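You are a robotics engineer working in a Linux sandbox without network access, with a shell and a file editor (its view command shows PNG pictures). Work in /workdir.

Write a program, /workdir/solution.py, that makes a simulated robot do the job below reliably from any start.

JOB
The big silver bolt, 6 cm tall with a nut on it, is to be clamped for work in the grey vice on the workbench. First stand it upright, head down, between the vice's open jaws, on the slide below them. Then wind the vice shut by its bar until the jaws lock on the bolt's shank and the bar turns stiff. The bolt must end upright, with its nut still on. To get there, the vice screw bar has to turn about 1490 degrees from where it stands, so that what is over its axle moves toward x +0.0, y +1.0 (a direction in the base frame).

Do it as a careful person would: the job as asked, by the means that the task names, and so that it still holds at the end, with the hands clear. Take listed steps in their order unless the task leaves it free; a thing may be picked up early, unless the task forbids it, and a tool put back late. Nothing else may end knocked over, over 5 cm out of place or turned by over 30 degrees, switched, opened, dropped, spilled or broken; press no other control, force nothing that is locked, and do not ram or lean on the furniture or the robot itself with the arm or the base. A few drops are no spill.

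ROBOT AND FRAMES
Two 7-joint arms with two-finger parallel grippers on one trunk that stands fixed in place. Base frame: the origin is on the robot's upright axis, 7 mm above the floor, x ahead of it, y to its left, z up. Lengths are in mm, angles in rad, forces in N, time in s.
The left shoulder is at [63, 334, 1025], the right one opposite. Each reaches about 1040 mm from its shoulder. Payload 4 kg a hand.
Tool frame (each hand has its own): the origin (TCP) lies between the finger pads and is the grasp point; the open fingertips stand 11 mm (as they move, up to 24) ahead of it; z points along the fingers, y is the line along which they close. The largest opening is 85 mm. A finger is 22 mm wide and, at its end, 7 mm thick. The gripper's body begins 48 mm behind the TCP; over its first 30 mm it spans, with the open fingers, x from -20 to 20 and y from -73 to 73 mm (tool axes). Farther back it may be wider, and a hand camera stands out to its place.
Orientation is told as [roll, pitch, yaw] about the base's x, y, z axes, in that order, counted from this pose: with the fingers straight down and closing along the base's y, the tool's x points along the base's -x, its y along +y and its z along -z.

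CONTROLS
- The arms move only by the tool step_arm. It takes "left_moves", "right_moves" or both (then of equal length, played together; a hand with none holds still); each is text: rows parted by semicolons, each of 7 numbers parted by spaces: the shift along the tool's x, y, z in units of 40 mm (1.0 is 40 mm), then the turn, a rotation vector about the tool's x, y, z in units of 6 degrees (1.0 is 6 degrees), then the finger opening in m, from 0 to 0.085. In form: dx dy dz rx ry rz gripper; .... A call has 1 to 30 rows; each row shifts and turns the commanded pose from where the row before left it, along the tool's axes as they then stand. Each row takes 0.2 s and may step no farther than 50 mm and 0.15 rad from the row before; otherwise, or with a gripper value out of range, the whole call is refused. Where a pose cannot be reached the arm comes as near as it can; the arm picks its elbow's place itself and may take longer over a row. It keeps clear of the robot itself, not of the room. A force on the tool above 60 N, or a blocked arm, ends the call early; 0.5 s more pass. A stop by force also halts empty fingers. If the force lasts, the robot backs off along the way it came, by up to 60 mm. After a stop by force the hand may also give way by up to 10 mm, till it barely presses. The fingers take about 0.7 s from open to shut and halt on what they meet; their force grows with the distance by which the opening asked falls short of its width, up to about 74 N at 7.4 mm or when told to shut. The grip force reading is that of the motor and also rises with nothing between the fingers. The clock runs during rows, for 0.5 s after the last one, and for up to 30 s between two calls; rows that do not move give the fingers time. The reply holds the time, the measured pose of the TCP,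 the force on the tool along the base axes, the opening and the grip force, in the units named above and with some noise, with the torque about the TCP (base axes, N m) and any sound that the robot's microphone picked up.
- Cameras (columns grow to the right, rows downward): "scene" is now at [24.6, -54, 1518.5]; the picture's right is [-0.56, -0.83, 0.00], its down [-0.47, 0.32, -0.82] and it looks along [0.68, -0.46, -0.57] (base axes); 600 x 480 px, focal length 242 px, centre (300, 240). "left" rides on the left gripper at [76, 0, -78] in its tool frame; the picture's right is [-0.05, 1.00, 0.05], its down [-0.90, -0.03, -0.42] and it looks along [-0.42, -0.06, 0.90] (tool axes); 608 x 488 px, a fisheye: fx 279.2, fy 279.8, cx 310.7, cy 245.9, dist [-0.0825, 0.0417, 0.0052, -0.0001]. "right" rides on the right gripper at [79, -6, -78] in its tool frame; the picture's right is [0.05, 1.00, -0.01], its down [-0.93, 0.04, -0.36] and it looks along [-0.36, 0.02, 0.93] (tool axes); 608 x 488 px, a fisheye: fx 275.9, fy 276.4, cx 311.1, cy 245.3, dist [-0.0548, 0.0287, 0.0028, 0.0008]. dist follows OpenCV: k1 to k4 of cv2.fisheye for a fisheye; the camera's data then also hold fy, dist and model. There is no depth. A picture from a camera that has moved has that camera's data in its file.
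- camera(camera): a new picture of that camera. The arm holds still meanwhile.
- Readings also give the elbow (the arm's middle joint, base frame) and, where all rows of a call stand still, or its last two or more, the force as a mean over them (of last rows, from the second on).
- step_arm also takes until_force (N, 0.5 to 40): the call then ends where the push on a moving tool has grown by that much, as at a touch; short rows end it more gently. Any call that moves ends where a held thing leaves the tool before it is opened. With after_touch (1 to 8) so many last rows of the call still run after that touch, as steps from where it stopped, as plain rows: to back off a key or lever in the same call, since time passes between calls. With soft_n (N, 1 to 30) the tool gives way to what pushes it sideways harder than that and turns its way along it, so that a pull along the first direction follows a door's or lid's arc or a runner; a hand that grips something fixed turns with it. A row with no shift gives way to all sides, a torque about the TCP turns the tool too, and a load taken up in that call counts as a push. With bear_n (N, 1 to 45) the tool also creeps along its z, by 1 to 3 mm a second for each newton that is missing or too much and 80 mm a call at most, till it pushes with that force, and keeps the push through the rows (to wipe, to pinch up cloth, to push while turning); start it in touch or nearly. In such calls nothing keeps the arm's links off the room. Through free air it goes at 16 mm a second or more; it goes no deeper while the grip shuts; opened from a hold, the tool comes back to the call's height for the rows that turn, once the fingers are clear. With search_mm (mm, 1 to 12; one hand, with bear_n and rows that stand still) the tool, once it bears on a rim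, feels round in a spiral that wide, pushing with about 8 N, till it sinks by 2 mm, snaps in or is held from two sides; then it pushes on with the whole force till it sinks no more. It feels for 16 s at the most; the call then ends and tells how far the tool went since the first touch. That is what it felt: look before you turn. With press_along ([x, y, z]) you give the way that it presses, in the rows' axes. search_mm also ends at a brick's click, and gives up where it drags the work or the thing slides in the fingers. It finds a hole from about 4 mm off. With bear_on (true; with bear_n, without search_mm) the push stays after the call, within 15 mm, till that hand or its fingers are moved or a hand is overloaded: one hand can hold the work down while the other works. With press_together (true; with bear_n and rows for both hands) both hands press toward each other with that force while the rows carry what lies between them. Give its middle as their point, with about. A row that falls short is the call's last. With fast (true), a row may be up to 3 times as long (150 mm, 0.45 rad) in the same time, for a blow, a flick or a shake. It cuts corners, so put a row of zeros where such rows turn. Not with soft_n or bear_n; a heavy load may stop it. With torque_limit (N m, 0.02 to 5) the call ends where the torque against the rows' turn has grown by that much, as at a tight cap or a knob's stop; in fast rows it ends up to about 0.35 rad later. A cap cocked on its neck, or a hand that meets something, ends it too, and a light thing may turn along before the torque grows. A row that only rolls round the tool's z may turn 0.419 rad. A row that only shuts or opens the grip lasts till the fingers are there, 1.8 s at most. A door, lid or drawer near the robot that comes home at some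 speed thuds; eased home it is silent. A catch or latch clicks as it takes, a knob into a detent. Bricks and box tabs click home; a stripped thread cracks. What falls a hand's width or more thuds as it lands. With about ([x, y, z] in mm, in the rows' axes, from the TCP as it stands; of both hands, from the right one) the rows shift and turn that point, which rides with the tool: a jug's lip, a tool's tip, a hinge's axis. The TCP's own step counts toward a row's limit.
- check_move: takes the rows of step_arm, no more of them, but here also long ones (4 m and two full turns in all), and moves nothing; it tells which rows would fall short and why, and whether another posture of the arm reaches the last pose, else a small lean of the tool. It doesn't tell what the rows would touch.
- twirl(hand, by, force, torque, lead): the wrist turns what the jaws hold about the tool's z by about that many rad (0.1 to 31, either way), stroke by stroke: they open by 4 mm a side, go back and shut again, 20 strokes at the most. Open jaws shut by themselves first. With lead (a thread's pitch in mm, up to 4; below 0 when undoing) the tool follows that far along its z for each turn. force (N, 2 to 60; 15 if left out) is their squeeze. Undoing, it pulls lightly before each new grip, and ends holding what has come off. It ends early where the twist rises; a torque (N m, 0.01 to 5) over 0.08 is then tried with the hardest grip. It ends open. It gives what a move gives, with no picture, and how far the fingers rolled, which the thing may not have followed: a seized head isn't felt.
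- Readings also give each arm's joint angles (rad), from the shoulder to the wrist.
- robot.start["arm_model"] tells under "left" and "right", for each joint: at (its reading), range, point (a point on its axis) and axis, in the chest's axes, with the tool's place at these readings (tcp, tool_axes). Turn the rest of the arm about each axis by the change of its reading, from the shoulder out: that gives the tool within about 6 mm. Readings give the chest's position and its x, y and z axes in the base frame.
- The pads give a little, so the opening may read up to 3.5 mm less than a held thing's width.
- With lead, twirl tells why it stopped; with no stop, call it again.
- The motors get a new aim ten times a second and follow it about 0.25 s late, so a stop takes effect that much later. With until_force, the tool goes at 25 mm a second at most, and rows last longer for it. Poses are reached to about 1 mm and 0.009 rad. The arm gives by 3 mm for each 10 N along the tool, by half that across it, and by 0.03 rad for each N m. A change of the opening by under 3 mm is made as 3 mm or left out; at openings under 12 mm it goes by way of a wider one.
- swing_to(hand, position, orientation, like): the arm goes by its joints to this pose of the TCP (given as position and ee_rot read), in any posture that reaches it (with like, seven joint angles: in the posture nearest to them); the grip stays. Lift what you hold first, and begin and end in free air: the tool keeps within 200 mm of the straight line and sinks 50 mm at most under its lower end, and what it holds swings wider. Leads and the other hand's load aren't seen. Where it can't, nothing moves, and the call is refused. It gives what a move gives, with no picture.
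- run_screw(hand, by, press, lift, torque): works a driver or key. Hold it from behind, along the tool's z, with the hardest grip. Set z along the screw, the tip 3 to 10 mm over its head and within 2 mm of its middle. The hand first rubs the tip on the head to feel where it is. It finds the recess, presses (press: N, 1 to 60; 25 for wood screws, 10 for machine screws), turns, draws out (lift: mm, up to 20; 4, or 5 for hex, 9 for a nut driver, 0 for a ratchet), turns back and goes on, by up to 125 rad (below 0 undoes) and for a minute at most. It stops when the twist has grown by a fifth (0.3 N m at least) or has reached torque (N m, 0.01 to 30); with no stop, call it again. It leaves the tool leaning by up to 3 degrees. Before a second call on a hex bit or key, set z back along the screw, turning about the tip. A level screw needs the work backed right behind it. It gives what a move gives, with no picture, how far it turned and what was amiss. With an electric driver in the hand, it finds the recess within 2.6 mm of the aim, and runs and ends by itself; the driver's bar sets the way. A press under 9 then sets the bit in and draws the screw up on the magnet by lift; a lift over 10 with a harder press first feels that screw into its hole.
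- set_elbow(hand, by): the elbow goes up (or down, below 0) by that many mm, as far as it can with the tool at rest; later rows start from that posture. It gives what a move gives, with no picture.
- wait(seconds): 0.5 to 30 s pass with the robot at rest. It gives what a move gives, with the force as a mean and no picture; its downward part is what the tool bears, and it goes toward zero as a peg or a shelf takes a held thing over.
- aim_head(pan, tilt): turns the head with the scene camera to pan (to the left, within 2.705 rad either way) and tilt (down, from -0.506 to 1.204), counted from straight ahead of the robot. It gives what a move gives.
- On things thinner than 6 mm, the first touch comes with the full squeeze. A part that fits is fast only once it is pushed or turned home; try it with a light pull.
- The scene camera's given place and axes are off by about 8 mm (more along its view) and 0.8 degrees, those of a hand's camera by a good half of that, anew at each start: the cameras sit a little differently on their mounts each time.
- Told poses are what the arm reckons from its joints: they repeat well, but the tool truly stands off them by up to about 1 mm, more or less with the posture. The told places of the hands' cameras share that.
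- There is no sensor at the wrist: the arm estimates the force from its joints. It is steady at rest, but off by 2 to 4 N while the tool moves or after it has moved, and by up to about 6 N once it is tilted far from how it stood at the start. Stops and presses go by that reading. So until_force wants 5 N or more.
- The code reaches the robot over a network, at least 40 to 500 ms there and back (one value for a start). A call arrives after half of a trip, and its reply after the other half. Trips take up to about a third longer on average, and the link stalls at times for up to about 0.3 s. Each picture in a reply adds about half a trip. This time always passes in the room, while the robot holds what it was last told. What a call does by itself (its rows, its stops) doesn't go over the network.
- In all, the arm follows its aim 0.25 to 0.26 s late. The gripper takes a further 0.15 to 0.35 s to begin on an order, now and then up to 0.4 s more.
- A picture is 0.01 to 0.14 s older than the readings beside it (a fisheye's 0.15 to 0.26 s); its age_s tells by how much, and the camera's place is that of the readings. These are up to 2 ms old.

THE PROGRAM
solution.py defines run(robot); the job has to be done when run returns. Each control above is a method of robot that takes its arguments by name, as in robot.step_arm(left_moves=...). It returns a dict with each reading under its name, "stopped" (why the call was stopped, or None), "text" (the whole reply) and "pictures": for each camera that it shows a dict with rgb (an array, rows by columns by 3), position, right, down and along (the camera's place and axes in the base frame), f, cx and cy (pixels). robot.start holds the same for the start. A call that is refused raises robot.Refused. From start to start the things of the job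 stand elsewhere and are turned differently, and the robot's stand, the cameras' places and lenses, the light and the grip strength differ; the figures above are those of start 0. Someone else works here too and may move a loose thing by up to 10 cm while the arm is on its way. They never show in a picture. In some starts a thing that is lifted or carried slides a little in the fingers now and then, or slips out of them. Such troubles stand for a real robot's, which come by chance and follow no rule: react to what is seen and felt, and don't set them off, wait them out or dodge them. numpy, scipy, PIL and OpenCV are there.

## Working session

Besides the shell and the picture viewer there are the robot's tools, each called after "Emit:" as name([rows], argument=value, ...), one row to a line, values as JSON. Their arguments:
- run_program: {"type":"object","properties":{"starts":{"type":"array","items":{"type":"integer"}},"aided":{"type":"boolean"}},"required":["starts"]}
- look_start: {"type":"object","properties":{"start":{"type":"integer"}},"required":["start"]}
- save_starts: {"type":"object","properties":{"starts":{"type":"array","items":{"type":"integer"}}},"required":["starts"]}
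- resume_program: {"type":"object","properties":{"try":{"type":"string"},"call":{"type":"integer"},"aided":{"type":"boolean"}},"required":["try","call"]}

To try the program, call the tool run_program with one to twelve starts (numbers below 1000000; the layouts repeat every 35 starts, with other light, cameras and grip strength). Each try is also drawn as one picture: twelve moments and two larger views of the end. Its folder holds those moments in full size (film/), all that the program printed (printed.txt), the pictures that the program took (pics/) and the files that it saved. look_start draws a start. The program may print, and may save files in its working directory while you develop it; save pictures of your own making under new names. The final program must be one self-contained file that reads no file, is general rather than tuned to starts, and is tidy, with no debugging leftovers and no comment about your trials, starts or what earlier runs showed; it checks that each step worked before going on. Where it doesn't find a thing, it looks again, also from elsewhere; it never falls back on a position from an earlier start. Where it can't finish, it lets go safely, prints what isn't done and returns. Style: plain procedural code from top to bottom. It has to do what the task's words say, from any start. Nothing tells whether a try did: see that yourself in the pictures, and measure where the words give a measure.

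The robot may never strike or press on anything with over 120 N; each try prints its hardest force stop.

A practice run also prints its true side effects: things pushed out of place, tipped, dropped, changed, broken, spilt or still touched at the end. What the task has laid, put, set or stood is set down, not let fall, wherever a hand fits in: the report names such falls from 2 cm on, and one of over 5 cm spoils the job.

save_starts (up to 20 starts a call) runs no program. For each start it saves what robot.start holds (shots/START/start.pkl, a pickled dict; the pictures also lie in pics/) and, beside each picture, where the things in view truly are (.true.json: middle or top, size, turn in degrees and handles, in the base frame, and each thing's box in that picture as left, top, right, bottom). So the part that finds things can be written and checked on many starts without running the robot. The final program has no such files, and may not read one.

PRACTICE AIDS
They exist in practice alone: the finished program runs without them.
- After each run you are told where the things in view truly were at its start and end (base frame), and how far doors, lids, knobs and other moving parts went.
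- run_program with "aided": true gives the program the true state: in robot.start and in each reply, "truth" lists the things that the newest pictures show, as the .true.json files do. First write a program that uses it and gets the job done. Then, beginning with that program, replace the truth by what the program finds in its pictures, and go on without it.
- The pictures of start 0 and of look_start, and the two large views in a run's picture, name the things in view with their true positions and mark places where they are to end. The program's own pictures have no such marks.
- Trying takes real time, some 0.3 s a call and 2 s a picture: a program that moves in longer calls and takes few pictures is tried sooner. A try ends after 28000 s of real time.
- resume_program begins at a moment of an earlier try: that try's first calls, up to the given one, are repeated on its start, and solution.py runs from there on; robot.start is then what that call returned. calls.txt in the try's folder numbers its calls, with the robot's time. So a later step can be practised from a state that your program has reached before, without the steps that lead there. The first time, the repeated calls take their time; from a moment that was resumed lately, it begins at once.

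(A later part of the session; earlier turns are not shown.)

```bash
cd /workdir && cat b.sh && wc -l src/*.py && cat src/10_base.py src/15_shapes.py src/20_arm.py
```

```text
cat src/[1-8]*.py > dev.py; cat dev.py src/x_log.py > solution.py
   82 src/10_base.py
   92 src/15_shapes.py
  120 src/20_arm.py
  111 src/30_pictures.py
   71 src/35_vice.py
  126 src/40_bolt.py
  207 src/50_plan.py
  124 src/60_look.py
  167 src/70_work.py
   70 src/x_aided.py
   14 src/x_lay.py
    7 src/x_lift.py
   32 src/x_log.py
   22 src/x_probe.py
 1245 total
import itertools
import math
from types import SimpleNamespace

import cv2
import numpy as np
from scipy import ndimage
from scipy.optimize import least_squares
from scipy.spatial.transform import Rotation

HANDS = ("left", "right")
UP = np.array([0.0, 0.0, 1.0])
FINGERS_DOWN = np.diag([-1.0, 1.0, -1.0])
WIDE_OPEN = 85.0


# ---------------------------------------------------------------- geometry

def unit(v):
    v = np.asarray(v, float)
    return v / np.maximum(np.linalg.norm(v, axis=-1, keepdims=True), 1e-9)


def turn(axis, angle):
    return Rotation.from_rotvec(unit(axis) * angle).as_matrix()


def angle_between(a, b):
    return math.acos(np.clip((np.trace(a.T @ b) - 1) / 2, -1, 1))


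def bearing(v):
    return math.atan2(v[1], v[0])


def tool_axes(heading, lean, roll=0.0):
    """Fingers down, leaned toward a heading; with no roll the camera is on the upper, far side."""
    return turn(UP, heading) @ turn([0, 1, 0], -lean) @ np.diag([1.0, -1.0, -1.0]) @ turn(UP, roll)


def between(start, goal, count):
    """Evenly spaced poses (place, axes) after the start, up to the goal."""
    twist = Rotation.from_matrix(start[1].T @ goal[1]).as_rotvec()
    shares = np.arange(1, count + 1)[:, None] / count
    return list(zip(start[0] + shares * (goal[0] - start[0]), start[1] @ Rotation.from_rotvec(shares * twist).as_matrix()))


def level(headings):
    headings = np.asarray(headings, float)
    return np.stack([np.cos(headings), np.sin(headings), 0 * headings], -1)


def grid(*ranges):
    return np.array(list(itertools.product(*ranges)), float)


def in_parts(score, rows):
    return np.concatenate([score(rows[first:first + 4000]) for first in range(0, len(rows), 4000)])


def climb(score, guess, steps, halvings=4):
    """Pattern search for the nearest peak of a score that takes rows of parameters."""
    offsets = grid(*[(0, -step, step) if step else (0,) for step in steps])
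    for _ in range(40):
        scores = score(guess + offsets)
        guess = guess + offsets[scores.argmax()]
        if scores.argmax() == 0:
            offsets, halvings = offsets / 2, halvings - 1
            if halvings < 0:
                break
    return guess, scores.max()


def peaks(places, scores, spacing, count):
    """Indices of the best scores whose places lie that far apart."""
    scores, found = scores.copy(), []
    while len(found) < count and np.isfinite(scores.max()):
        found.append(scores.argmax())
        scores[np.linalg.norm(places - places[found[-1]], axis=1) < spacing] = -np.inf
    return found


# ---------------------------------------------------------------- shapes

# The vice's frame: origin on the slide's top under the middle of the fixed jaw's face,
# x along the screw and away from the bar, z up.
BENCH_Z = -62.0
BENCH_EDGE = -9.0
JAW_TOP = 62.3
SCREW_Z = -16.0
BAR_X = -73.7           # from the moving jaw's face
BAR_REACH = 76.0
SCREW_LEAD = 6.0
BOLT_HEIGHT = 60.0
NUT_TOP = 23.0
NUT_RADIUS = 13.0
SHANK = 16.0
TIP_RADIUS = 6.8
FINGERTIP = 24.0        # ahead of the TCP, with the fingers nearly shut
PAD_HALF = 11.0


def from_vice(vice, points):
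    return vice.origin + np.asarray(points, float) @ turn(UP, vice.yaw).T


def to_vice(vice, points):
    return (np.asarray(points, float) - vice.origin) @ turn(UP, vice.yaw)


def vice_blocks(gap):
    """The vice as boxes (low corner, high corner) in its own frame."""
    fixed = [[[0, -70, 36], [25, 70, 62]], [[9, -38, -50], [36, 38, 62]], [[9, -40, -50], [50, 40, 42]],
             [[9, -40, -50], [95, 40, 0]], [[9, -33, -32], [115, 33, 26]], [[-9, -85, BENCH_Z], [120, 85, -48]],
             [[-gap - 8, -21, -32], [148 - gap, 21, 0]]]
    moving = [[[-24, -70, 36], [0, 70, 62]], [[-33, -35, -34], [-7, 35, 62]],
              [[-44, -35, -34], [-7, 35, 42]], [[-56, -35, -34], [-7, 35, 22]]]
    return np.vstack([fixed, np.array(moving) - [gap, 0, 0]])


def mirrored_edges(lines):
    """Points along the lines and along their mirror images across the screw, and the lines' directions."""
    lines = np.array(lines, float)
    points, directions = [], []
    for a, b in np.vstack([lines, lines * [1, -1, 1]]):
        points.extend(np.linspace(a, b, 4))
        directions.extend([unit(b - a)] * 4)
    return np.array(points), np.array(directions)


FIXED_EDGES = mirrored_edges(
    [[(0, 8, JAW_TOP), (0, 66, JAW_TOP)], [(6.3, 8, JAW_TOP), (6.3, 66, JAW_TOP)], [(25, 43, 62), (25, 66, 62)],
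     [(36, 4, 62), (36, 32, 62)], [(3, 70.5, 62), (22, 70.5, 62)], [(55.5, 4, 26), (55.5, 28, 26)],
     [(115, 4, 26), (115, 28, 26)], [(60, 32.5, 26), (110, 32.5, 26)], [(25, 85.5, -52), (95, 85.5, -52)],
     [(120.5, 45, -49), (120.5, 62, -49)]])
MOVING_EDGES = mirrored_edges(
    [[(0, 12, JAW_TOP), (0, 66, JAW_TOP)], [(-6.6, 8, JAW_TOP), (-6.6, 66, JAW_TOP)],
     [(-23.8, 42, 62), (-23.8, 66, 62)], [(-33, 4, 62), (-33, 30, 62)], [(-3, 70.5, 62), (-21, 70.5, 62)]])


def finger_reach(opening):
    return FINGERTIP - 13 * (opening / WIDE_OPEN) ** 2


def hand_blocks(opening):
    """The fingers, gripper, camera and wrist as boxes in the tool frame."""
    half, tip = opening / 2, finger_reach(opening)
    finger = np.array([[[-11, half, tip - 6], [11, half + 7, tip]], [[-11, half, tip - 38], [11, half + 13, tip - 7]],
                       [[-14, half, -34], [14, half + 30, tip - 40]]])
    body = [[[x0, -y, z0], [x1, y, z1]] for x0, x1, y, z0, z1 in (
        (-15, 15, half / 2 + 48, -50, -38), (-20, 20, half / 4 + 61, -90, -58), (-38, 38, 38, -150, -98),
        (-44, 44, 44, -260, -160), (-44, 44, 44, -350, -290), (40, 82, 46, -200, -142), (55, 98, 20, -115, -76))]
    return np.vstack([finger, np.sort(finger * [1, -1, 1], axis=1), body])


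def hand_points(opening):
    blocks = hand_blocks(opening)
    shares = grid(*[(0, 0.5, 1)] * 3)
    return (blocks[:, None, 0] + shares * (blocks[:, 1] - blocks[:, 0])[:, None]).reshape(-1, 3)


def clearance(points, blocks):
    """Least distance from the points (last axis but one) to the boxes."""
    outside = np.maximum(blocks[:, 0] - points[..., None, :], points[..., None, :] - blocks[:, 1])
    return np.linalg.norm(np.maximum(outside, 0), axis=-1).min((-1, -2), initial=np.inf)


def hidden(eye, points, blocks):
    """Whether one of the boxes lies between the eye and each point."""
    shares = (blocks - eye) / ((points - eye)[..., None, None, :] + 1e-9)
    enter, leave = shares.min(-2).max(-1), shares.max(-2).min(-1)
    return ((enter < leave) & (enter > 0) & (enter < 0.99)).any(-1)


# ---------------------------------------------------------------- arm kinematics

def forward(job, hand, joints):
    """TCP, tool axes, and each joint's point and axis in the base frame, for rows of joint angles."""
    model = job.robot.start["arm_model"][hand]
    rot = np.tile(np.array(job.now["chest axes"], float).T, (len(joints), 1, 1))
    shift = np.tile(np.array(job.now["chest position"], float), (len(joints), 1))
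    points, axes = [], []
    for point, axis, change in zip(np.array(model["point"]), unit(model["axis"]), (joints - model["at"]).T):
        points.append(shift + rot @ point)
        axes.append(rot @ axis)
        rot = rot @ Rotation.from_rotvec(change[:, None] * axis).as_matrix()
        shift = points[-1] - rot @ point
    return shift + rot @ model["tcp"], rot @ np.array(model["tool_axes"]).T, np.stack(points, 1), np.stack(axes, 1)


def shoulder(job, hand):
    return forward(job, hand, np.zeros((1, 7)))[2][0, 1]


def postures(job, hand, places, axes):
    """Elbow-up joint angles for many poses, and the room (rad) that each leaves to limits and to the robot."""
    axes = np.asarray(axes, float)
    shape = np.broadcast_shapes(np.shape(places)[:-1], axes.shape[:-2])
    places = np.broadcast_to(places, shape + (3,)).reshape(-1, 3)
    axes = np.broadcast_to(axes, shape + (3, 3)).reshape(-1, 3, 3)
    joints = np.tile([0.0, 0.6, 0.0, 1.4, 0.0, 1.0, 0.0], (len(places), 1))
    tcp, _, points, joint_axes = forward(job, hand, joints[:1])
    wrists = places - np.linalg.norm(tcp - points[0, 5]) * axes[:, :, 2] - points[0, 1]
    joints[:, 0] = (np.arctan2(wrists[:, 1], wrists[:, 0]) - bearing(tcp[0] - points[0, 1])) * joint_axes[0, 0, 2]
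    for _ in range(25):
        tcp, rot, points, joint_axes = forward(job, hand, joints)
        miss = np.hstack([(places - tcp) / 300, Rotation.from_matrix(axes @ rot.transpose(0, 2, 1)).as_rotvec()])
        effect = np.concatenate([np.cross(joint_axes, tcp[:, None] - points) / 300, joint_axes], 2)
        effect[:, 2] = 0
        step = np.linalg.solve(effect @ effect.transpose(0, 2, 1) + 1e-3 * np.eye(7), effect @ miss[..., None])[..., 0]
        joints += step / np.maximum(1, np.abs(step).max(1, keepdims=True) / 0.4)
    low, high = np.array(job.robot.start["arm_model"][hand]["range"]).T
    low[3], low[5] = low[3] + 0.2, 0.15
    trunk_and_other_arm = np.linspace(0, points[0, 1, :2] * [1, -1], 5)
    wrist_room = np.linalg.norm(points[:, None, 5, :2] - trunk_and_other_arm, axis=2).min(1) - 100
    room = np.minimum(np.minimum(joints - low, high - joints).min(1), wrist_room / 300)
    room[np.linalg.norm(miss, axis=1) > 0.005] = -1
    return joints.reshape(shape + (7,)), room.reshape(shape)


# ---------------------------------------------------------------- moving

def measured_pose(job, hand):
    rot = Rotation.from_euler("xyz", job.now[hand + "_ee_rot"]).as_matrix()
    return np.array(job.now[hand + "_position"], float), rot @ FINGERS_DOWN


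def take_reply(job, hand, reply, place, axes):
    """Keep the newest readings and the commanded pose. True if the hand is where it was sent."""
    job.now = reply
    here, rot = measured_pose(job, hand)
    arrived = not reply["stopped"] and np.linalg.norm(here - place) < 4 and angle_between(rot, axes) < 0.04
    job.aim[hand] = (np.array(place, float), axes) if arrived else (here, rot)
    return arrived


def follow(job, hand, poses, step=35.0, spin=0.12, **stops):
    """Move along straight lines through the poses. False if the hand was stopped or fell short."""
    place, axes = job.aim[hand]
    rows, ends = [], []
    for goal, goal_axes in poses:
        shift, twist = goal - place, Rotation.from_matrix(axes.T @ goal_axes).as_rotvec()
        count = max(1, math.ceil(np.linalg.norm(shift) / step), math.ceil(np.linalg.norm(twist) / spin))
        for _ in range(count):
            row = [*(axes.T @ shift / count / 40), *(np.degrees(twist) / count / 6), job.grip[hand] / 1000]
            rows.append(" ".join(f"{v:.5f}" for v in row))
            place, axes = place + shift / count, axes @ Rotation.from_rotvec(twist / count).as_matrix()
            ends.append((place, axes))
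    arrived = False
    for first in range(0, len(rows), 30):
        reply = job.robot.step_arm(**{hand + "_moves": "; ".join(rows[first:first + 30])}, **stops)
        arrived = take_reply(job, hand, reply, *ends[first:first + 30][-1])
        if not arrived:
            break
    return arrived


def nearest_pose(job, hand, poses):
    place, axes = job.aim[hand]
    return int(np.argmin([math.dist(place, pose[0]) + 200 * angle_between(axes, pose[1]) for pose in poses]))


def follow_or_return(job, hand, poses):
    """Like follow, but a hand that doesn't get through goes back the way it came."""
    path = [job.aim[hand], *poses]
    if follow(job, hand, poses):
        return True
    follow(job, hand, path[max(nearest_pose(job, hand, path) - 1, 0)::-1])
    return False


def move(job, hand, place, axes=None, **options):
    return follow(job, hand, [(place, job.aim[hand][1] if axes is None else axes)], **options)


def set_grip(job, hand, opening):
    job.grip[hand] = opening
    follow(job, hand, [job.aim[hand]] * 4)
    return job.now[hand + "_opening"]


def swing(job, hand, place, axes):
    """Go through free air to a pose, ending with the elbow up. False if that can't be done."""
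    like = postures(job, hand, place, axes)[0]
    angles = Rotation.from_matrix(axes @ FINGERS_DOWN).as_euler("xyz")
    try:
        reply = job.robot.swing_to(hand=hand, position=[float(v) for v in place], orientation=angles.tolist(),
                                   like=like.tolist())
    except job.robot.Refused as why:
        print("refused", why)  #DBG
        return False
    return take_reply(job, hand, reply, place, axes)
```

```bash
cd /workdir && cat src/50_plan.py src/60_look.py
```

```text
# ---------------------------------------------------------------- choosing poses

JOINT_ROOM = 0.1
CARRY_HEIGHT = JAW_TOP + 22     # of the bolt's head over the slide
HANDY_SPOT = (170, -100)        # behind and beside the vice, away from the bench's edges


def obstacles(job):
    bench = [[BENCH_EDGE, -2000, BENCH_Z - 40], [2000, 2000, BENCH_Z]]
    return np.vstack([vice_blocks(job.vice.gap), job.bottle, [bench]])


def least_room(job, hand, paths):
    """For each list of poses, the least room that the joints have; below 0 if they can't follow it."""
    joints, room = postures(job, hand, *(np.array([[pose[k] for pose in path] for path in paths]) for k in (0, 1)))
    return np.where(np.abs(np.diff(joints, axis=1)).max((1, 2)) < 1.2, room.min(1), -1)


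def swept_points(vice, poses, opening):
    points = hand_points(opening)
    return to_vice(vice, np.vstack([place + points @ axes.T for place, axes in poses]))


def viewpoints(job, target, distances, steepness):
    """Reachable poses over the jaws' level, as unlike as can be, that look at the target from about that far."""
    hand, chosen = job.hand, []
    heading = bearing(target - shoulder(job, hand))
    ways = grid(np.linspace(-1.2, 1.2, 9), np.linspace(0.1, 1.1, 6), (-0.6, 0, 0.6), (1, 1.3, 1.7))
    axes = np.array([tool_axes(heading + side, lean, roll) for side, lean, roll, _ in ways])
    sight, farther = axes @ unit([-0.26, 0, 0.97]), ways[:, 3]
    unlike = 2 - sight[:, 2] - 0.1 * np.abs(axes[:, :, 1] @ level(heading))
    for distance in distances:
        eyes = target - distance * farther[:, None] * sight
        places = eyes - axes @ job.lens[hand]
        body = to_vice(job.vice, places[:, None] + hand_points(WIDE_OPEN) @ axes.transpose(0, 2, 1))
        joints, room = postures(job, hand, places, axes)
        good = (room > 1.5 * JOINT_ROOM) & (body[..., 2].min(1) > JAW_TOP + 35) \
            & (body[..., 0].max(1) < job.bottle[:, 0, 0].min(initial=400) - 50)
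        blind = hidden(to_vice(job.vice, target), to_vice(job.vice, eyes), obstacles(job)) | (-sight[:, 2] < steepness)
        merit = unlike - 3 * blind - 4 * farther - 2 * (joints[:, 1] < 0.15) - (np.abs(joints[:, 6]) > 2.3)
        good &= unlike > 0
        if good.any():
            best = np.flatnonzero(good)[merit[good].argmax()]
            chosen.append((places[best], axes[best]))
            unlike = np.minimum(unlike, 0.5 * np.linalg.norm(axes - axes[best], axis=(1, 2))
                                + 1.5 * np.linalg.norm(sight - sight[best], axis=1))
    return sorted(chosen, key=lambda pose: pose[1][:, 1] @ level(heading))


def grip_offset(heading, lean):
    """From the standing bolt's top to the TCP: as deep a grip as lets the leaning fingers into the vice's gap."""
    width, cos, tan = 30.0, math.cos(lean), max(math.tan(lean), 1e-3)
    corner_depth = min(30.0, (width - 2 * PAD_HALF * cos) / tan)
    corner_ahead = (corner_depth * tan - 2 * PAD_HALF * cos) / 2
    corner = turn(UP, heading) @ [corner_ahead, 0, JAW_TOP - BOLT_HEIGHT - corner_depth]
    return corner - tool_axes(heading, lean) @ [-PAD_HALF, 0, FINGERTIP]


def standing_plan(vice, hand, top, heading, lean):
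    """The way in (high, just short, around the shank), the lift, the carry, and the seat between the jaws."""
    place, axes = top + grip_offset(heading, lean), tool_axes(heading, lean)
    seat = from_vice(vice, [-vice.gap / 2, 0, BOLT_HEIGHT]) + grip_offset(vice.yaw, lean), tool_axes(vice.yaw, lean)
    over = seat[0] + CARRY_HEIGHT * UP, seat[1]
    high = np.array([*place[:2], over[0][2]]), tool_axes(heading, lean + 0.14 * (lean > 0.3))
    return SimpleNamespace(hand=hand, width=SHANK, opening=46, way_in=[high, (place - 50 * axes[:, 2], axes), (place, axes)],
                           lift=[(place + 20 * UP, axes), high], carry=between(high, over, 4), seat=seat)


def best_plan(job, plans, costs):
    """The cheapest of the plans that the arm can follow with the hand clear of things, or None."""
    costs = np.array(costs, float)
    for place, axes in job.failed_grips:
        costs += [1.5 * (math.dist(place, plan.way_in[-1][0]) < 40) * (axes[:, 1] @ plan.way_in[-1][1][:, 1]) ** 4
                  for plan in plans]
    for hand in HANDS:
        own = [index for index, plan in enumerate(plans) if plan.hand == hand]
        if own:
            rooms = least_room(job, hand, [plans[k].way_in + plans[k].lift + plans[k].carry + [plans[k].seat] for k in own])
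            costs[own] += np.where(rooms > JOINT_ROOM, 0.3 * (hand != job.hand) - 0.6 * np.minimum(rooms, 0.35), np.inf)
    best, least = None, np.inf
    for index in np.argsort(costs):
        plan = plans[index]
        if costs[index] >= least:
            break
        high, short, around = plan.way_in
        body = np.vstack([swept_points(job.vice, [high] + between(high, short, 3) + between(short, around, 3), plan.opening),
                          swept_points(job.vice, plan.lift + plan.carry, plan.width)])
        at_seat = swept_points(job.vice, [plan.seat], plan.opening)
        clear = min(clearance(body, vice_blocks(job.vice.gap)), clearance(body, job.bottle) / 3, 20)
        plan.cost = costs[index] + 6 / max(clear, 1) - 0.3
        if clear > 3 and plan.cost < least and clearance(np.vstack([body, at_seat]), obstacles(job)) > 2:
            best, least = plan, plan.cost
            plan.info = round(clear, 1)  #DBG
    return best


def plan_into_vice(job, bolt):
    """How to take the standing bolt by its shank and stand it between the jaws."""
    top = from_vice(job.vice, bolt[:3]) + (BOLT_HEIGHT - SHANK_MIDDLE) * UP
    plans, costs = [], []
    for hand in HANDS:
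        for side, lean in grid(np.radians(range(-180, 180, 15)), np.radians(range(0, 57, 4))):
            if level(job.vice.yaw + side) @ unit(top - shoulder(job, hand)) > 0:
                plans.append(standing_plan(job.vice, hand, top, job.vice.yaw + side, lean))
                plans[-1].way = np.degrees([side, lean]).round()  #DBG
                costs.append(abs(lean - 0.15) + 0.1 * abs(side))
    return best_plan(job, plans, costs)


def bolt_frame(vice, bolt):
    """The shank's middle and axes in the base frame: z toward the tip, x toward the side that it may lie on."""
    return from_vice(vice, bolt[:3]), turn(UP, vice.yaw + bolt[3]) @ turn([0, 1, 0], bolt[4])


def bench_grips(vice, bolt):
    """Grips (cost, width, pose) across the shank or, if it lies, from end to end, as deep as the bench allows."""
    middle, frame = bolt_frame(vice, bolt)
    if bolt[4]:
        ways = np.vstack([grid((-17, 0, 17), range(45, 136, 10), (0, 180)), grid(range(-45, 46, 15), [90], (-90, 90))])
    else:
        ways = grid(range(-180, 180, 15), range(15, 76, 10), [0])
    grips = []
    for side, lean, roll in np.radians(ways):
        axes = frame @ tool_axes(side, lean, roll)
        if abs(math.sin(roll)) > 0.5:
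            cost, width, spot = 1.2 + abs(side), BOLT_HEIGHT, [0, 8 * math.sin(side), BOLT_HEIGHT / 2 - SHANK_MIDDLE]
        else:
            cost, width, spot = abs(lean - 1) + 3 * abs(axes[2, 1]), SHANK, [0, 0, PAD_HALF * math.sin(lean) - 13]
        place = middle + frame @ spot - finger_reach(width) * axes[:, 2]
        lowest = min(swept_points(vice, [(place, axes)], opening)[:, 2].min() for opening in (width, width + 16))
        depth = min((lowest - BENCH_Z - 2.5) / -axes[2, 2], 10)
        if depth + PAD_HALF * abs(axes[2, 0] / axes[2, 2]) > 2.5:
            grips.append((cost, width, (place + depth * axes[:, 2], axes)))
    return grips


def plan_shift(job, bolt, goals):
    """How to take the bolt from the bench and leave it there again in one of the goal poses."""
    plans, costs = [], []
    middle, frame = bolt_frame(job.vice, bolt)
    for hand, (grip_cost, width, (place, axes)) in itertools.product(HANDS, bench_grips(job.vice, bolt)):
        high = place + 110 * UP - 70 * axes[:, 2] + 30 * unit(shoulder(job, hand) - place)
        way_in = [(high, axes), (place - 50 * axes[:, 2], axes), (place, axes)]
        for goal in goals:
            goal_middle, goal_frame = bolt_frame(job.vice, goal)
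            change = goal_frame @ frame.T
            seat = goal_middle + change @ (place - middle), change @ axes
            if seat[1][2, 2] < -0.24:
                track = np.linspace(bolt[:3], goal[:3], 8)
                rise = next((h for h in (45, 80, 120) if clearance(track + h * UP, obstacles(job)[:-1]) > 45), 170)
                raised, over = (place + rise * UP, axes), (seat[0] + rise * UP, seat[1])
                plans.append(SimpleNamespace(hand=hand, width=width, opening=width + 16, way_in=way_in, lift=[raised],
                                             carry=between(raised, over, 6), seat=seat))
                plans[-1].way = (width, round(grip_cost, 2), rise, np.round(goal, 1), seat[1][2, 2].round(2))  #DBG
                costs.append(grip_cost + 2 * (seat[1][2, 2] > -0.35) + 0.15 * angle_between(frame, goal_frame)
                             + math.dist(goal[:2], HANDY_SPOT) / 300)
    return best_plan(job, plans, costs)


def plan_onto_bench(job, bolt, views):
    """How to stand the bolt on a bare spot near the vice or, failing that, to lay it where that can be done."""
    spots = bare_spots(views, job.vice, bolt)
    spots = spots[(clearance(spots[:, None], vice_blocks(job.vice.gap)) > 45) & (clearance(spots[:, None], job.bottle) > 50)]
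    if not len(spots):
        return None
    spots = spots[peaks(spots, -np.linalg.norm(spots[:, :2] - HANDY_SPOT, axis=1), 80, 3)]

    def poses_on(places, height, tilt):
        return [np.array([*(place + height * UP), heading, tilt]) for place in places for heading in RIM]

    plan = plan_shift(job, bolt, poses_on(spots, SHANK_MIDDLE, 0))
    if plan or not bolt[4]:
        return plan
    for spot in spots:
        sequels = [(plan_shift(job, laid, poses_on([spot], SHANK_MIDDLE, 0)), laid)
                   for laid in poses_on([spot], NUT_RADIUS - 1, math.pi / 2)]
        for _, laid in sorted((pair for pair in sequels if pair[0]), key=lambda pair: pair[0].cost):
            plan = plan_shift(job, bolt, [laid])
            if plan:
                return plan
    return None


def stroke_poses(vice, gap, lean, begin):
    """One half turn with shut fingers: the way down beside the bar, and the arc that sweeps it over the top."""
    axes = tool_axes(vice.yaw, lean)
    angles = np.radians(np.linspace(begin, 103, 24))
    ahead = np.interp(angles, [0, 1.2], [16 * math.tan(lean), 0])
    arc = np.column_stack([BAR_X - gap + ahead, BAR_REACH * np.sin(angles) - 20,
                           SCREW_Z + BAR_REACH * np.cos(angles) - 16])
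    beside = arc[0] - [0, 9, 0]
    tips = [[beside[0], beside[1], JAW_TOP + 25], beside, *arc]
    poses = [(tip - FINGERTIP * axes[:, 2], axes) for tip in from_vice(vice, tips)]
    return poses[:2], poses[2:]


def plan_strokes(job):
    """The hand and lean for winding that leave the joints the most room."""
    options = []
    for hand, lean in itertools.product(HANDS, np.radians([15, 20, 25, 30, 35])):
        paths = [sum(stroke_poses(job.vice, gap, lean, -90), []) for gap in (job.vice.gap, SHANK - 3)]
        room = least_room(job, hand, paths).min()
        if room > 0.02:
            options.append((0.5 * abs(lean - 0.35) - min(room, 0.3) - 0.1 * (hand == job.hand), hand, lean))
    return min(options)[1:] if options else None


# ---------------------------------------------------------------- getting about and looking

def lift_clear(job, hand):
    place = job.aim[hand][0]
    return move(job, hand, place + UP * max(0, shoulder(job, hand)[2] + 165 - place[2]))


def rest_pose(job, hand):
    """High in front of the shoulder, from where the hand's camera overlooks the bench."""
    home = shoulder(job, hand)
    return home + [320, 0, 215], tool_axes(-0.3 * np.sign(home[1]), 0.8)


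def stow(job, hand):
    """Raise a hand from its rest, out of the other arm's way."""
    move(job, hand, shoulder(job, hand) + [380, 0, 520], tool_axes(0, 1.1))


def travel(job, goal):
    """Take the empty working hand through free air: in a straight line, else by its joints, drawn back if need be."""
    hand = job.hand

    def margin(poses):
        body = swept_points(job.vice, poses, WIDE_OPEN)
        return min(clearance(body, obstacles(job)), clearance(body, job.bottle) / 2)

    for back in np.array([[0, 0, 0], [-30, 0, 50], [0, 0, 130], [-130, 0, 80]]) @ turn(UP, job.vice.yaw).T:
        start = job.aim[hand]
        first, last = (start[0] + back, start[1]), (goal[0] + back, goal[1])
        ends, room = postures(job, hand, [first[0], last[0]], [first[1], last[1]])
        if room[1] < 0 or room[0] == -1 and back.any():
            continue
        drift = job.now[hand + "_joint angles"] - postures(job, hand, *start)[0]
        places, axes = forward(job, hand, np.linspace(ends[0] + drift, ends[1], 12))[:2]
        line = np.linspace(first[0], last[0], 12)
        joints, room = postures(job, hand, line, axes)
        smooth = room.min() > 0.03 and joints[:, 1].min() > 0.03 and np.abs([drift, *np.diff(joints, axis=0)]).max() < 0.8
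        if smooth and margin(zip(line, axes)) > min(20, margin([start, goal]) - 3):
            if follow_or_return(job, hand, [first, *zip(line[1:-1], axes[1:-1]), last, goal]):
                return True
        elif margin(zip(places, axes)) > min(40, margin([start, goal]) + 10):
            print('swing', back.round(), round(room.min(), 2), round(joints[:, 1].min(), 2), np.abs(drift).max().round(2))  #DBG
            if follow(job, hand, [first]) and swing(job, hand, *last) and follow(job, hand, [goal]):
                return True
    print('no way')  #DBG
    return False


def park(job):
    if travel(job, rest_pose(job, job.hand)):
        stow(job, job.hand)
    else:
        lift_clear(job, job.hand)


def tour(job, target, distances, steepness=0.0):
    """Views of a point of the vice's frame, taken with the working hand."""
    job.grip[job.hand] = WIDE_OPEN
    return [look(job, job.hand) for pose in viewpoints(job, from_vice(job.vice, target), distances, steepness)
            if travel(job, pose)]


def survey(job, hand):
    """Make this the working hand; measure its camera's mount, and with that the vice. None if that fails."""
    if job.hand is None:
        stow(job, "left" if hand == "right" else "right")
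    else:
        park(job)
        move(job, hand, *rest_pose(job, hand))
    job.hand = hand
    views = tour(job, [10, 0, JAW_TOP + 5], (400, 200, 330, 210, 330, 250))
    mount = find_mount(views)
    if mount is None:
        return None
    job.mount[hand] = mount
    for view in views:
        view.place, view.axes = mounted(view, mount)
    vice = fit_vice(views, np.array([*job.vice.origin, job.vice.yaw])) or fit_vice(views, vice_candidates(views)[0])
    if vice is None:
        return None
    job.vice = vice
    return views


def find_vice(job):
    """Find and measure the vice; the close views of it, or None."""
    overview = [look(job, camera) for camera in ("scene", *HANDS)]
    for pans in ((), (-0.9, 0.0, 0.9)):
        for pan in pans:
            job.now = job.robot.aim_head(pan=pan, tilt=0.8)
            overview.append(look(job, "scene"))
        for pose in vice_candidates(overview)[:2]:
            job.vice = SimpleNamespace(origin=pose[:3], yaw=pose[3], gap=60.0)
            job.bottle = bottle_blocks(overview, job.vice)
            behind = from_vice(job.vice, [120, 0, 0])
            views = survey(job, min(HANDS, key=lambda hand: math.dist(shoulder(job, hand), behind)))
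            if views:
                job.bottle = bottle_blocks(overview + views, job.vice)
                return views
    return None


def find_bolt(job, spots):
    """Look at each spot of the bench in turn, and more closely at what may be the bolt. Its pose and the views."""
    spots, visited = list(spots), []
    while spots and len(visited) < 10:
        spot = np.array(spots.pop(0)[:2])
        if all(math.dist(spot, other) > 40 for other in visited):
            visited.append(spot)
            views = tour(job, [*spot, BENCH_Z + 25], (250, 290, 270, 310))
            found = bolt_candidates(views, job.vice, spot, 220) if len(views) > 1 else []
            print('bolt', spot, len(views), [(np.round(p, 1).tolist(), round(float(s), 2)) for p, s in found[:4]])  #DBG
            if found and found[0][1] > 0.25 and math.dist(found[0][0][:2], spot) < 90:
                return found[0][0], views
            spots[:0] = [pose for pose, support in found[:2] if support > 0.2]
    return None, []


def bolt_between_jaws(job):
    """The pose of the bolt if it stands upright on the slide, else None."""
    views = tour(job, [-job.vice.gap / 2, 0, BOLT_HEIGHT], (165, 175, 185), 0.85)
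    return find_tip(views, job.vice) if views else None, views
```

```bash
cd /workdir && cat src/70_work.py src/x_log.py src/x_lay.py; cat o.sh p.sh ed.py
```

```text
# ---------------------------------------------------------------- standing the bolt in the vice

def holds_bolt(job):
    return job.grip[job.hand] == 0 and job.now[job.hand + "_opening"] > SHANK - 5


def still_there(job, bolt):
    seen, likeness = fit_bolt([look(job, job.hand)], job.vice, bolt)
    print('check', np.round(seen - bolt, 1), round(likeness, 2))  #DBG
    return likeness > 0.1 and math.dist(seen[:2], bolt[:2]) < 5


def take_bolt(job, plan, bolt):
    """Close the fingers on the bolt. False if it has been moved, something is in the way, or the grip is wrong."""
    hand = job.hand
    high, short, around = plan.way_in
    stands_free = not bolt[4] and bolt[2] < 0
    job.grip[hand] = plan.opening
    if not travel(job, high):
        job.failed_grips.append(around)
        return False
    for pose in (short, around):
        if not follow(job, hand, [pose], until_force=10):
            job.failed_grips.append(around)
            break
        if stands_free and not still_there(job, bolt):
            break
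    else:
        if -4.5 < set_grip(job, hand, 0) - plan.width < 3:
            return True
        job.failed_grips.append(around)
        set_grip(job, hand, plan.opening)
    follow(job, hand, [short, high] if job.aim[hand][0][2] < short[0][2] else [high], step=15)
    return False


def set_down(job, seat):
    """Lower the held bolt till it bears on something at about the height of its seat."""
    hand = job.hand
    place, axes = seat
    move(job, hand, place + 6 * UP, axes, until_force=8)
    for _ in range(4):
        before = job.aim[hand][0][2]
        if not holds_bolt(job) or move(job, hand, place - 15 * UP, axes, step=1.5, until_force=6):
            return False
        if before - job.aim[hand][0][2] < 2:
            break
    print('seated', np.round(job.aim[hand][0] - place, 1))  #DBG
    return holds_bolt(job) and job.aim[hand][0][2] < place[2] + 28


def let_go(job, opening):
    """Open the fingers and draw them up to above the jaws' level."""
    hand = job.hand
    set_grip(job, hand, opening)
    place = job.aim[hand][0]
    rise = max(0, JAW_TOP + 65 - to_vice(job.vice, place)[2])
    follow(job, hand, [(place + min(rise, 40) * UP, job.aim[hand][1])], step=10)
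    move(job, hand, place + rise * UP)


def transfer(job, plan):
    """Carry the held bolt to its seat and leave it there. False if it got away or could not be seated."""
    hand = job.hand
    carried = follow(job, hand, plan.lift, step=5) and holds_bolt(job) and follow(job, hand, plan.carry, step=18)
    seated = carried and holds_bolt(job) and set_down(job, plan.seat)
    if not seated and holds_bolt(job):
        follow(job, hand, (plan.carry[::-1] if carried else []) + plan.lift[::-1], step=15)
        set_down(job, plan.way_in[-1])
    let_go(job, plan.opening)
    return seated


def stand_bolt(job, views):
    """Stand the bolt between the jaws. Returns what went wrong, or None."""
    spots = [pose for pose, _ in bolt_candidates(views, job.vice, [200, 0], 330)[:3]]
    elsewhere = list(grid([170, 380], [-120, 80, -330])) + [[50, -200], [50, 130]]
    bolt = None
    for _ in range(40):
        if bolt is None:
            bolt, views = find_bolt(job, spots + elsewhere)
        if bolt is None:
            return "the bolt is not to be found on the bench"
        plan = plan_onto_bench(job, bolt, views) if bolt[4] else plan_into_vice(job, bolt)
        if plan is None:
            return "the bolt is where neither hand can take it"
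        print('plan', plan.hand, plan.way, plan.info)  #DBG
        spots, target, bolt = [bolt], bolt, None
        if plan.hand != job.hand:
            if not survey(job, plan.hand):
                return "the other hand could not make out the vice"
        elif take_bolt(job, plan, target):
            seated = transfer(job, plan)
            under_hand = to_vice(job.vice, job.aim[job.hand][0])
            print('transfer', seated, under_hand.round())  #DBG
            spots = [under_hand]
            if math.hypot(*under_hand[:2]) < 120:
                bolt, views = bolt_between_jaws(job)
                if seated and bolt is not None and abs(bolt[1]) < 9:
                    return None
    return "the bolt could not be stood between the jaws"


# ---------------------------------------------------------------- winding

def wind_shut(job):
    """Turn the bar by half turns until it is stiff. Returns what went wrong, or None."""
    choice = plan_strokes(job)
    if choice is None:
        return "the bar is out of reach"
    hand, lean = choice
    if hand != job.hand and not survey(job, hand):
        return "the winding hand could not make out the vice"
    vice, begin = job.vice, -90
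    job.grip[hand] = 0
    if not travel(job, stroke_poses(vice, vice.gap, lean, begin)[0][0]):
        return "the hand could not get to the bar"
    for _ in range(math.ceil((vice.gap - SHANK) / (SCREW_LEAD / 2)) + 6):
        down, arc = stroke_poses(vice, vice.gap, lean, begin)
        there = (follow(job, hand, down[:1]) or travel(job, down[0])) and follow(job, hand, down[1:], until_force=15)
        swept = there and (follow(job, hand, arc, until_force=15)
                           or follow(job, hand, arc[nearest_pose(job, hand, arc[:-1]) + 1:], until_force=15))
        stiff = there and bool(job.now["stopped"])
        x, y, z = to_vice(vice, job.aim[hand][0])
        top = to_vice(vice, down[0][0])[2]
        follow(job, hand, [(place, down[0][1]) for place in from_vice(vice, [[x, y - 3, z + 10], [x, y - 3, top], [x, 0, top]])])
        gap, support = measure_gap([look(job, hand)], vice, vice.gap + np.arange(-5.5, 1.6, 0.25))
        print('stroke', swept, stiff, np.round([y, z]), gap, round(support, 2), job.now[hand + '_joint angles'])  #DBG
        vice.gap = gap if support > 0.2 else vice.gap - swept * SCREW_LEAD / 2
        if stiff and vice.gap < SHANK + 0.8:
            return None
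        begin = -66 if swept else -90
    return "the bar did not turn stiff with the jaws on the shank"


# ---------------------------------------------------------------- the job

def do_job(job):
    """Returns what is left undone, or None."""
    for hand in HANDS:
        lift_clear(job, hand)
    for hand in sorted(HANDS, key=lambda hand: -job.aim[hand][0][1] * shoulder(job, hand)[1]):
        swing(job, hand, *rest_pose(job, hand))
    views = find_vice(job)
    if views is None:
        return "the vice was not found, so the bolt is not clamped"
    trouble = stand_bolt(job, views)
    if trouble:
        return trouble + "; it is not in the vice, and the vice is not wound shut"
    trouble = wind_shut(job)
    if trouble:
        return trouble + "; the bolt is in the vice, but not clamped"
    if bolt_between_jaws(job)[0] is None:
        return "the vice is wound tight, but the bolt is not seen upright in it"
    return None


def run(robot):
    job = SimpleNamespace(robot=robot, now=robot.start, hand=None, vice=None, bottle=None, failed_grips=[],
                          mount={}, aim={}, lens={}, grip=dict.fromkeys(HANDS, WIDE_OPEN))
    for hand in HANDS:
        place, axes = job.aim[hand] = measured_pose(job, hand)
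        job.lens[hand] = (robot.start["pictures"][hand]["position"] - place) @ axes
    trouble = do_job(job)
    if job.hand:
        park(job)
    print(f"Not done: {trouble}." if trouble else "Done: the bolt stands clamped in the vice.")


import pickle, sys, inspect, time, traceback
_run, _look, _take = run, look, take_reply
_log, _T = [], {}
class _R:
    def __init__(s, r): s.r = r
    def __getattr__(s, k): return getattr(s.r, k)
    def camera(s, camera):
        s.last = s.r.camera(camera=camera); return s.last
def look(job, camera):
    v = _look(job, camera); r = job.robot.last
    names = [f.function for f in inspect.stack()[1:5]]
    tag = [n for n in names if n not in ('tour', '<listcomp>')][0]
    truth = r.get('truth')
    _log.append(dict(pic=dict(r['pictures'][camera]), cam=camera, truth=truth, tag=tag, now={k: x for k, x in job.now.items() if k not in ('pictures', 'truth')},
                     vice=job.vice and dict(vars(job.vice)), mount=dict(job.mount), bottle=job.bottle))
    _T.update({t['name']: t for t in truth or []})
    if job.vice and 'axle bolt' in _T and tag != 'survey':
        b = _T['axle bolt']; print('   ', tag, job.now['clock'], 'true bolt', to_vice(job.vice, b['centre']).round(1), b['tilt'], 'bar', _T['vice screw bar']['now'], to_vice(job.vice, _T['vice screw bar']['handles'][0]).round(1))
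    return v
def take_reply(job, hand, reply, place, axes):
    ok = _take(job, hand, reply, place, axes)
    if not ok: print('   !', [f.function for f in inspect.stack()[1:6] if f.function not in ('follow','move','follow_or_return')][0], reply['clock'], (reply['stopped'] or '').replace('the force on the tool changed by as much as was asked','force on')[11:].split(';')[0], (job.aim[hand][0] - place).round(1), job.vice and to_vice(job.vice, job.aim[hand][0]).round(), reply[hand + '_wrist_force'], reply[hand + '_opening'], '' if reply['stopped'] else reply[hand + '_joint angles'])
    return ok
def run(robot):
    out = sys.stdout; sys.stdout = open('out.txt', 'w'); np.set_printoptions(suppress=True, legacy='1.25')
    try: _run(_R(robot))
    except Exception: traceback.print_exc(file=sys.stdout); raise
    finally:
        sys.stdout.close(); sys.stdout = out; pickle.dump(_log, open('log.pkl', 'wb'))
        print(open('out.txt').read().split('\n')[-2])


_piv, _laid = plan_into_vice, []
def plan_into_vice(job, bolt):
    rng = np.random.default_rng(int(abs(job.vice.origin[0]) * 1000))
    while len(_laid) < 12:
        pose = np.r_[bolt[:2] + rng.uniform(20, 130) * level(rng.uniform(0, 6.3))[:2], -34, rng.uniform(0, 6.3), math.pi / 2]
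        pts = pose[:3] + bolt_axes(pose) * grid([-30, -10, 10])
        if clearance(pts, vice_blocks(40)) < 16 or clearance(pts, job.bottle) < 8 or pts[:, 0].min() < 10: continue
        _laid.append(0)
        plan = plan_shift(job, np.r_[bolt[:3], rng.uniform(-.5, .5), 0], [pose])
        if plan and plan.hand == job.hand:
            _laid.extend([0] * 12); return plan
    return _piv(job, bolt)
for d in "$@"; do echo == $d; grep -v '^stroke True\|^swing\|set_down.*force on\|^cand' runs/$d/out.txt | awk '/true bolt/{k=$1 $5 $6 $7 $8; if(k==p)next; p=k; sub(/ bar .*/,"")}1' | cut -c1-${W:-170}; done
for d in "$@"; do echo == $d; grep '^plan\|^transfer\|  ! \|no way\|refused\|^Not\|^check.* 0.[01][0-9]*$\|^check.* -0.[0-9]*$\|Error' $d/out.txt | grep -v 'set_down.*force on\|wind_shut.*force on' | cut -c1-${W:-130}; done

def sub(p,a,b):
    s=open(p).read(); assert s.count(a)==1,(p,a,s.count(a)); open(p,'w').write(s.replace(a,b))
def subfn(p,name,new):
    s=open(p).read(); i=s.index('def '+name+'('); j=s.find('\n\n\n',i); j=len(s.rstrip()) if j<0 else j
    open(p,'w').write(s[:i]+new.strip('\n')+s[j:])
```

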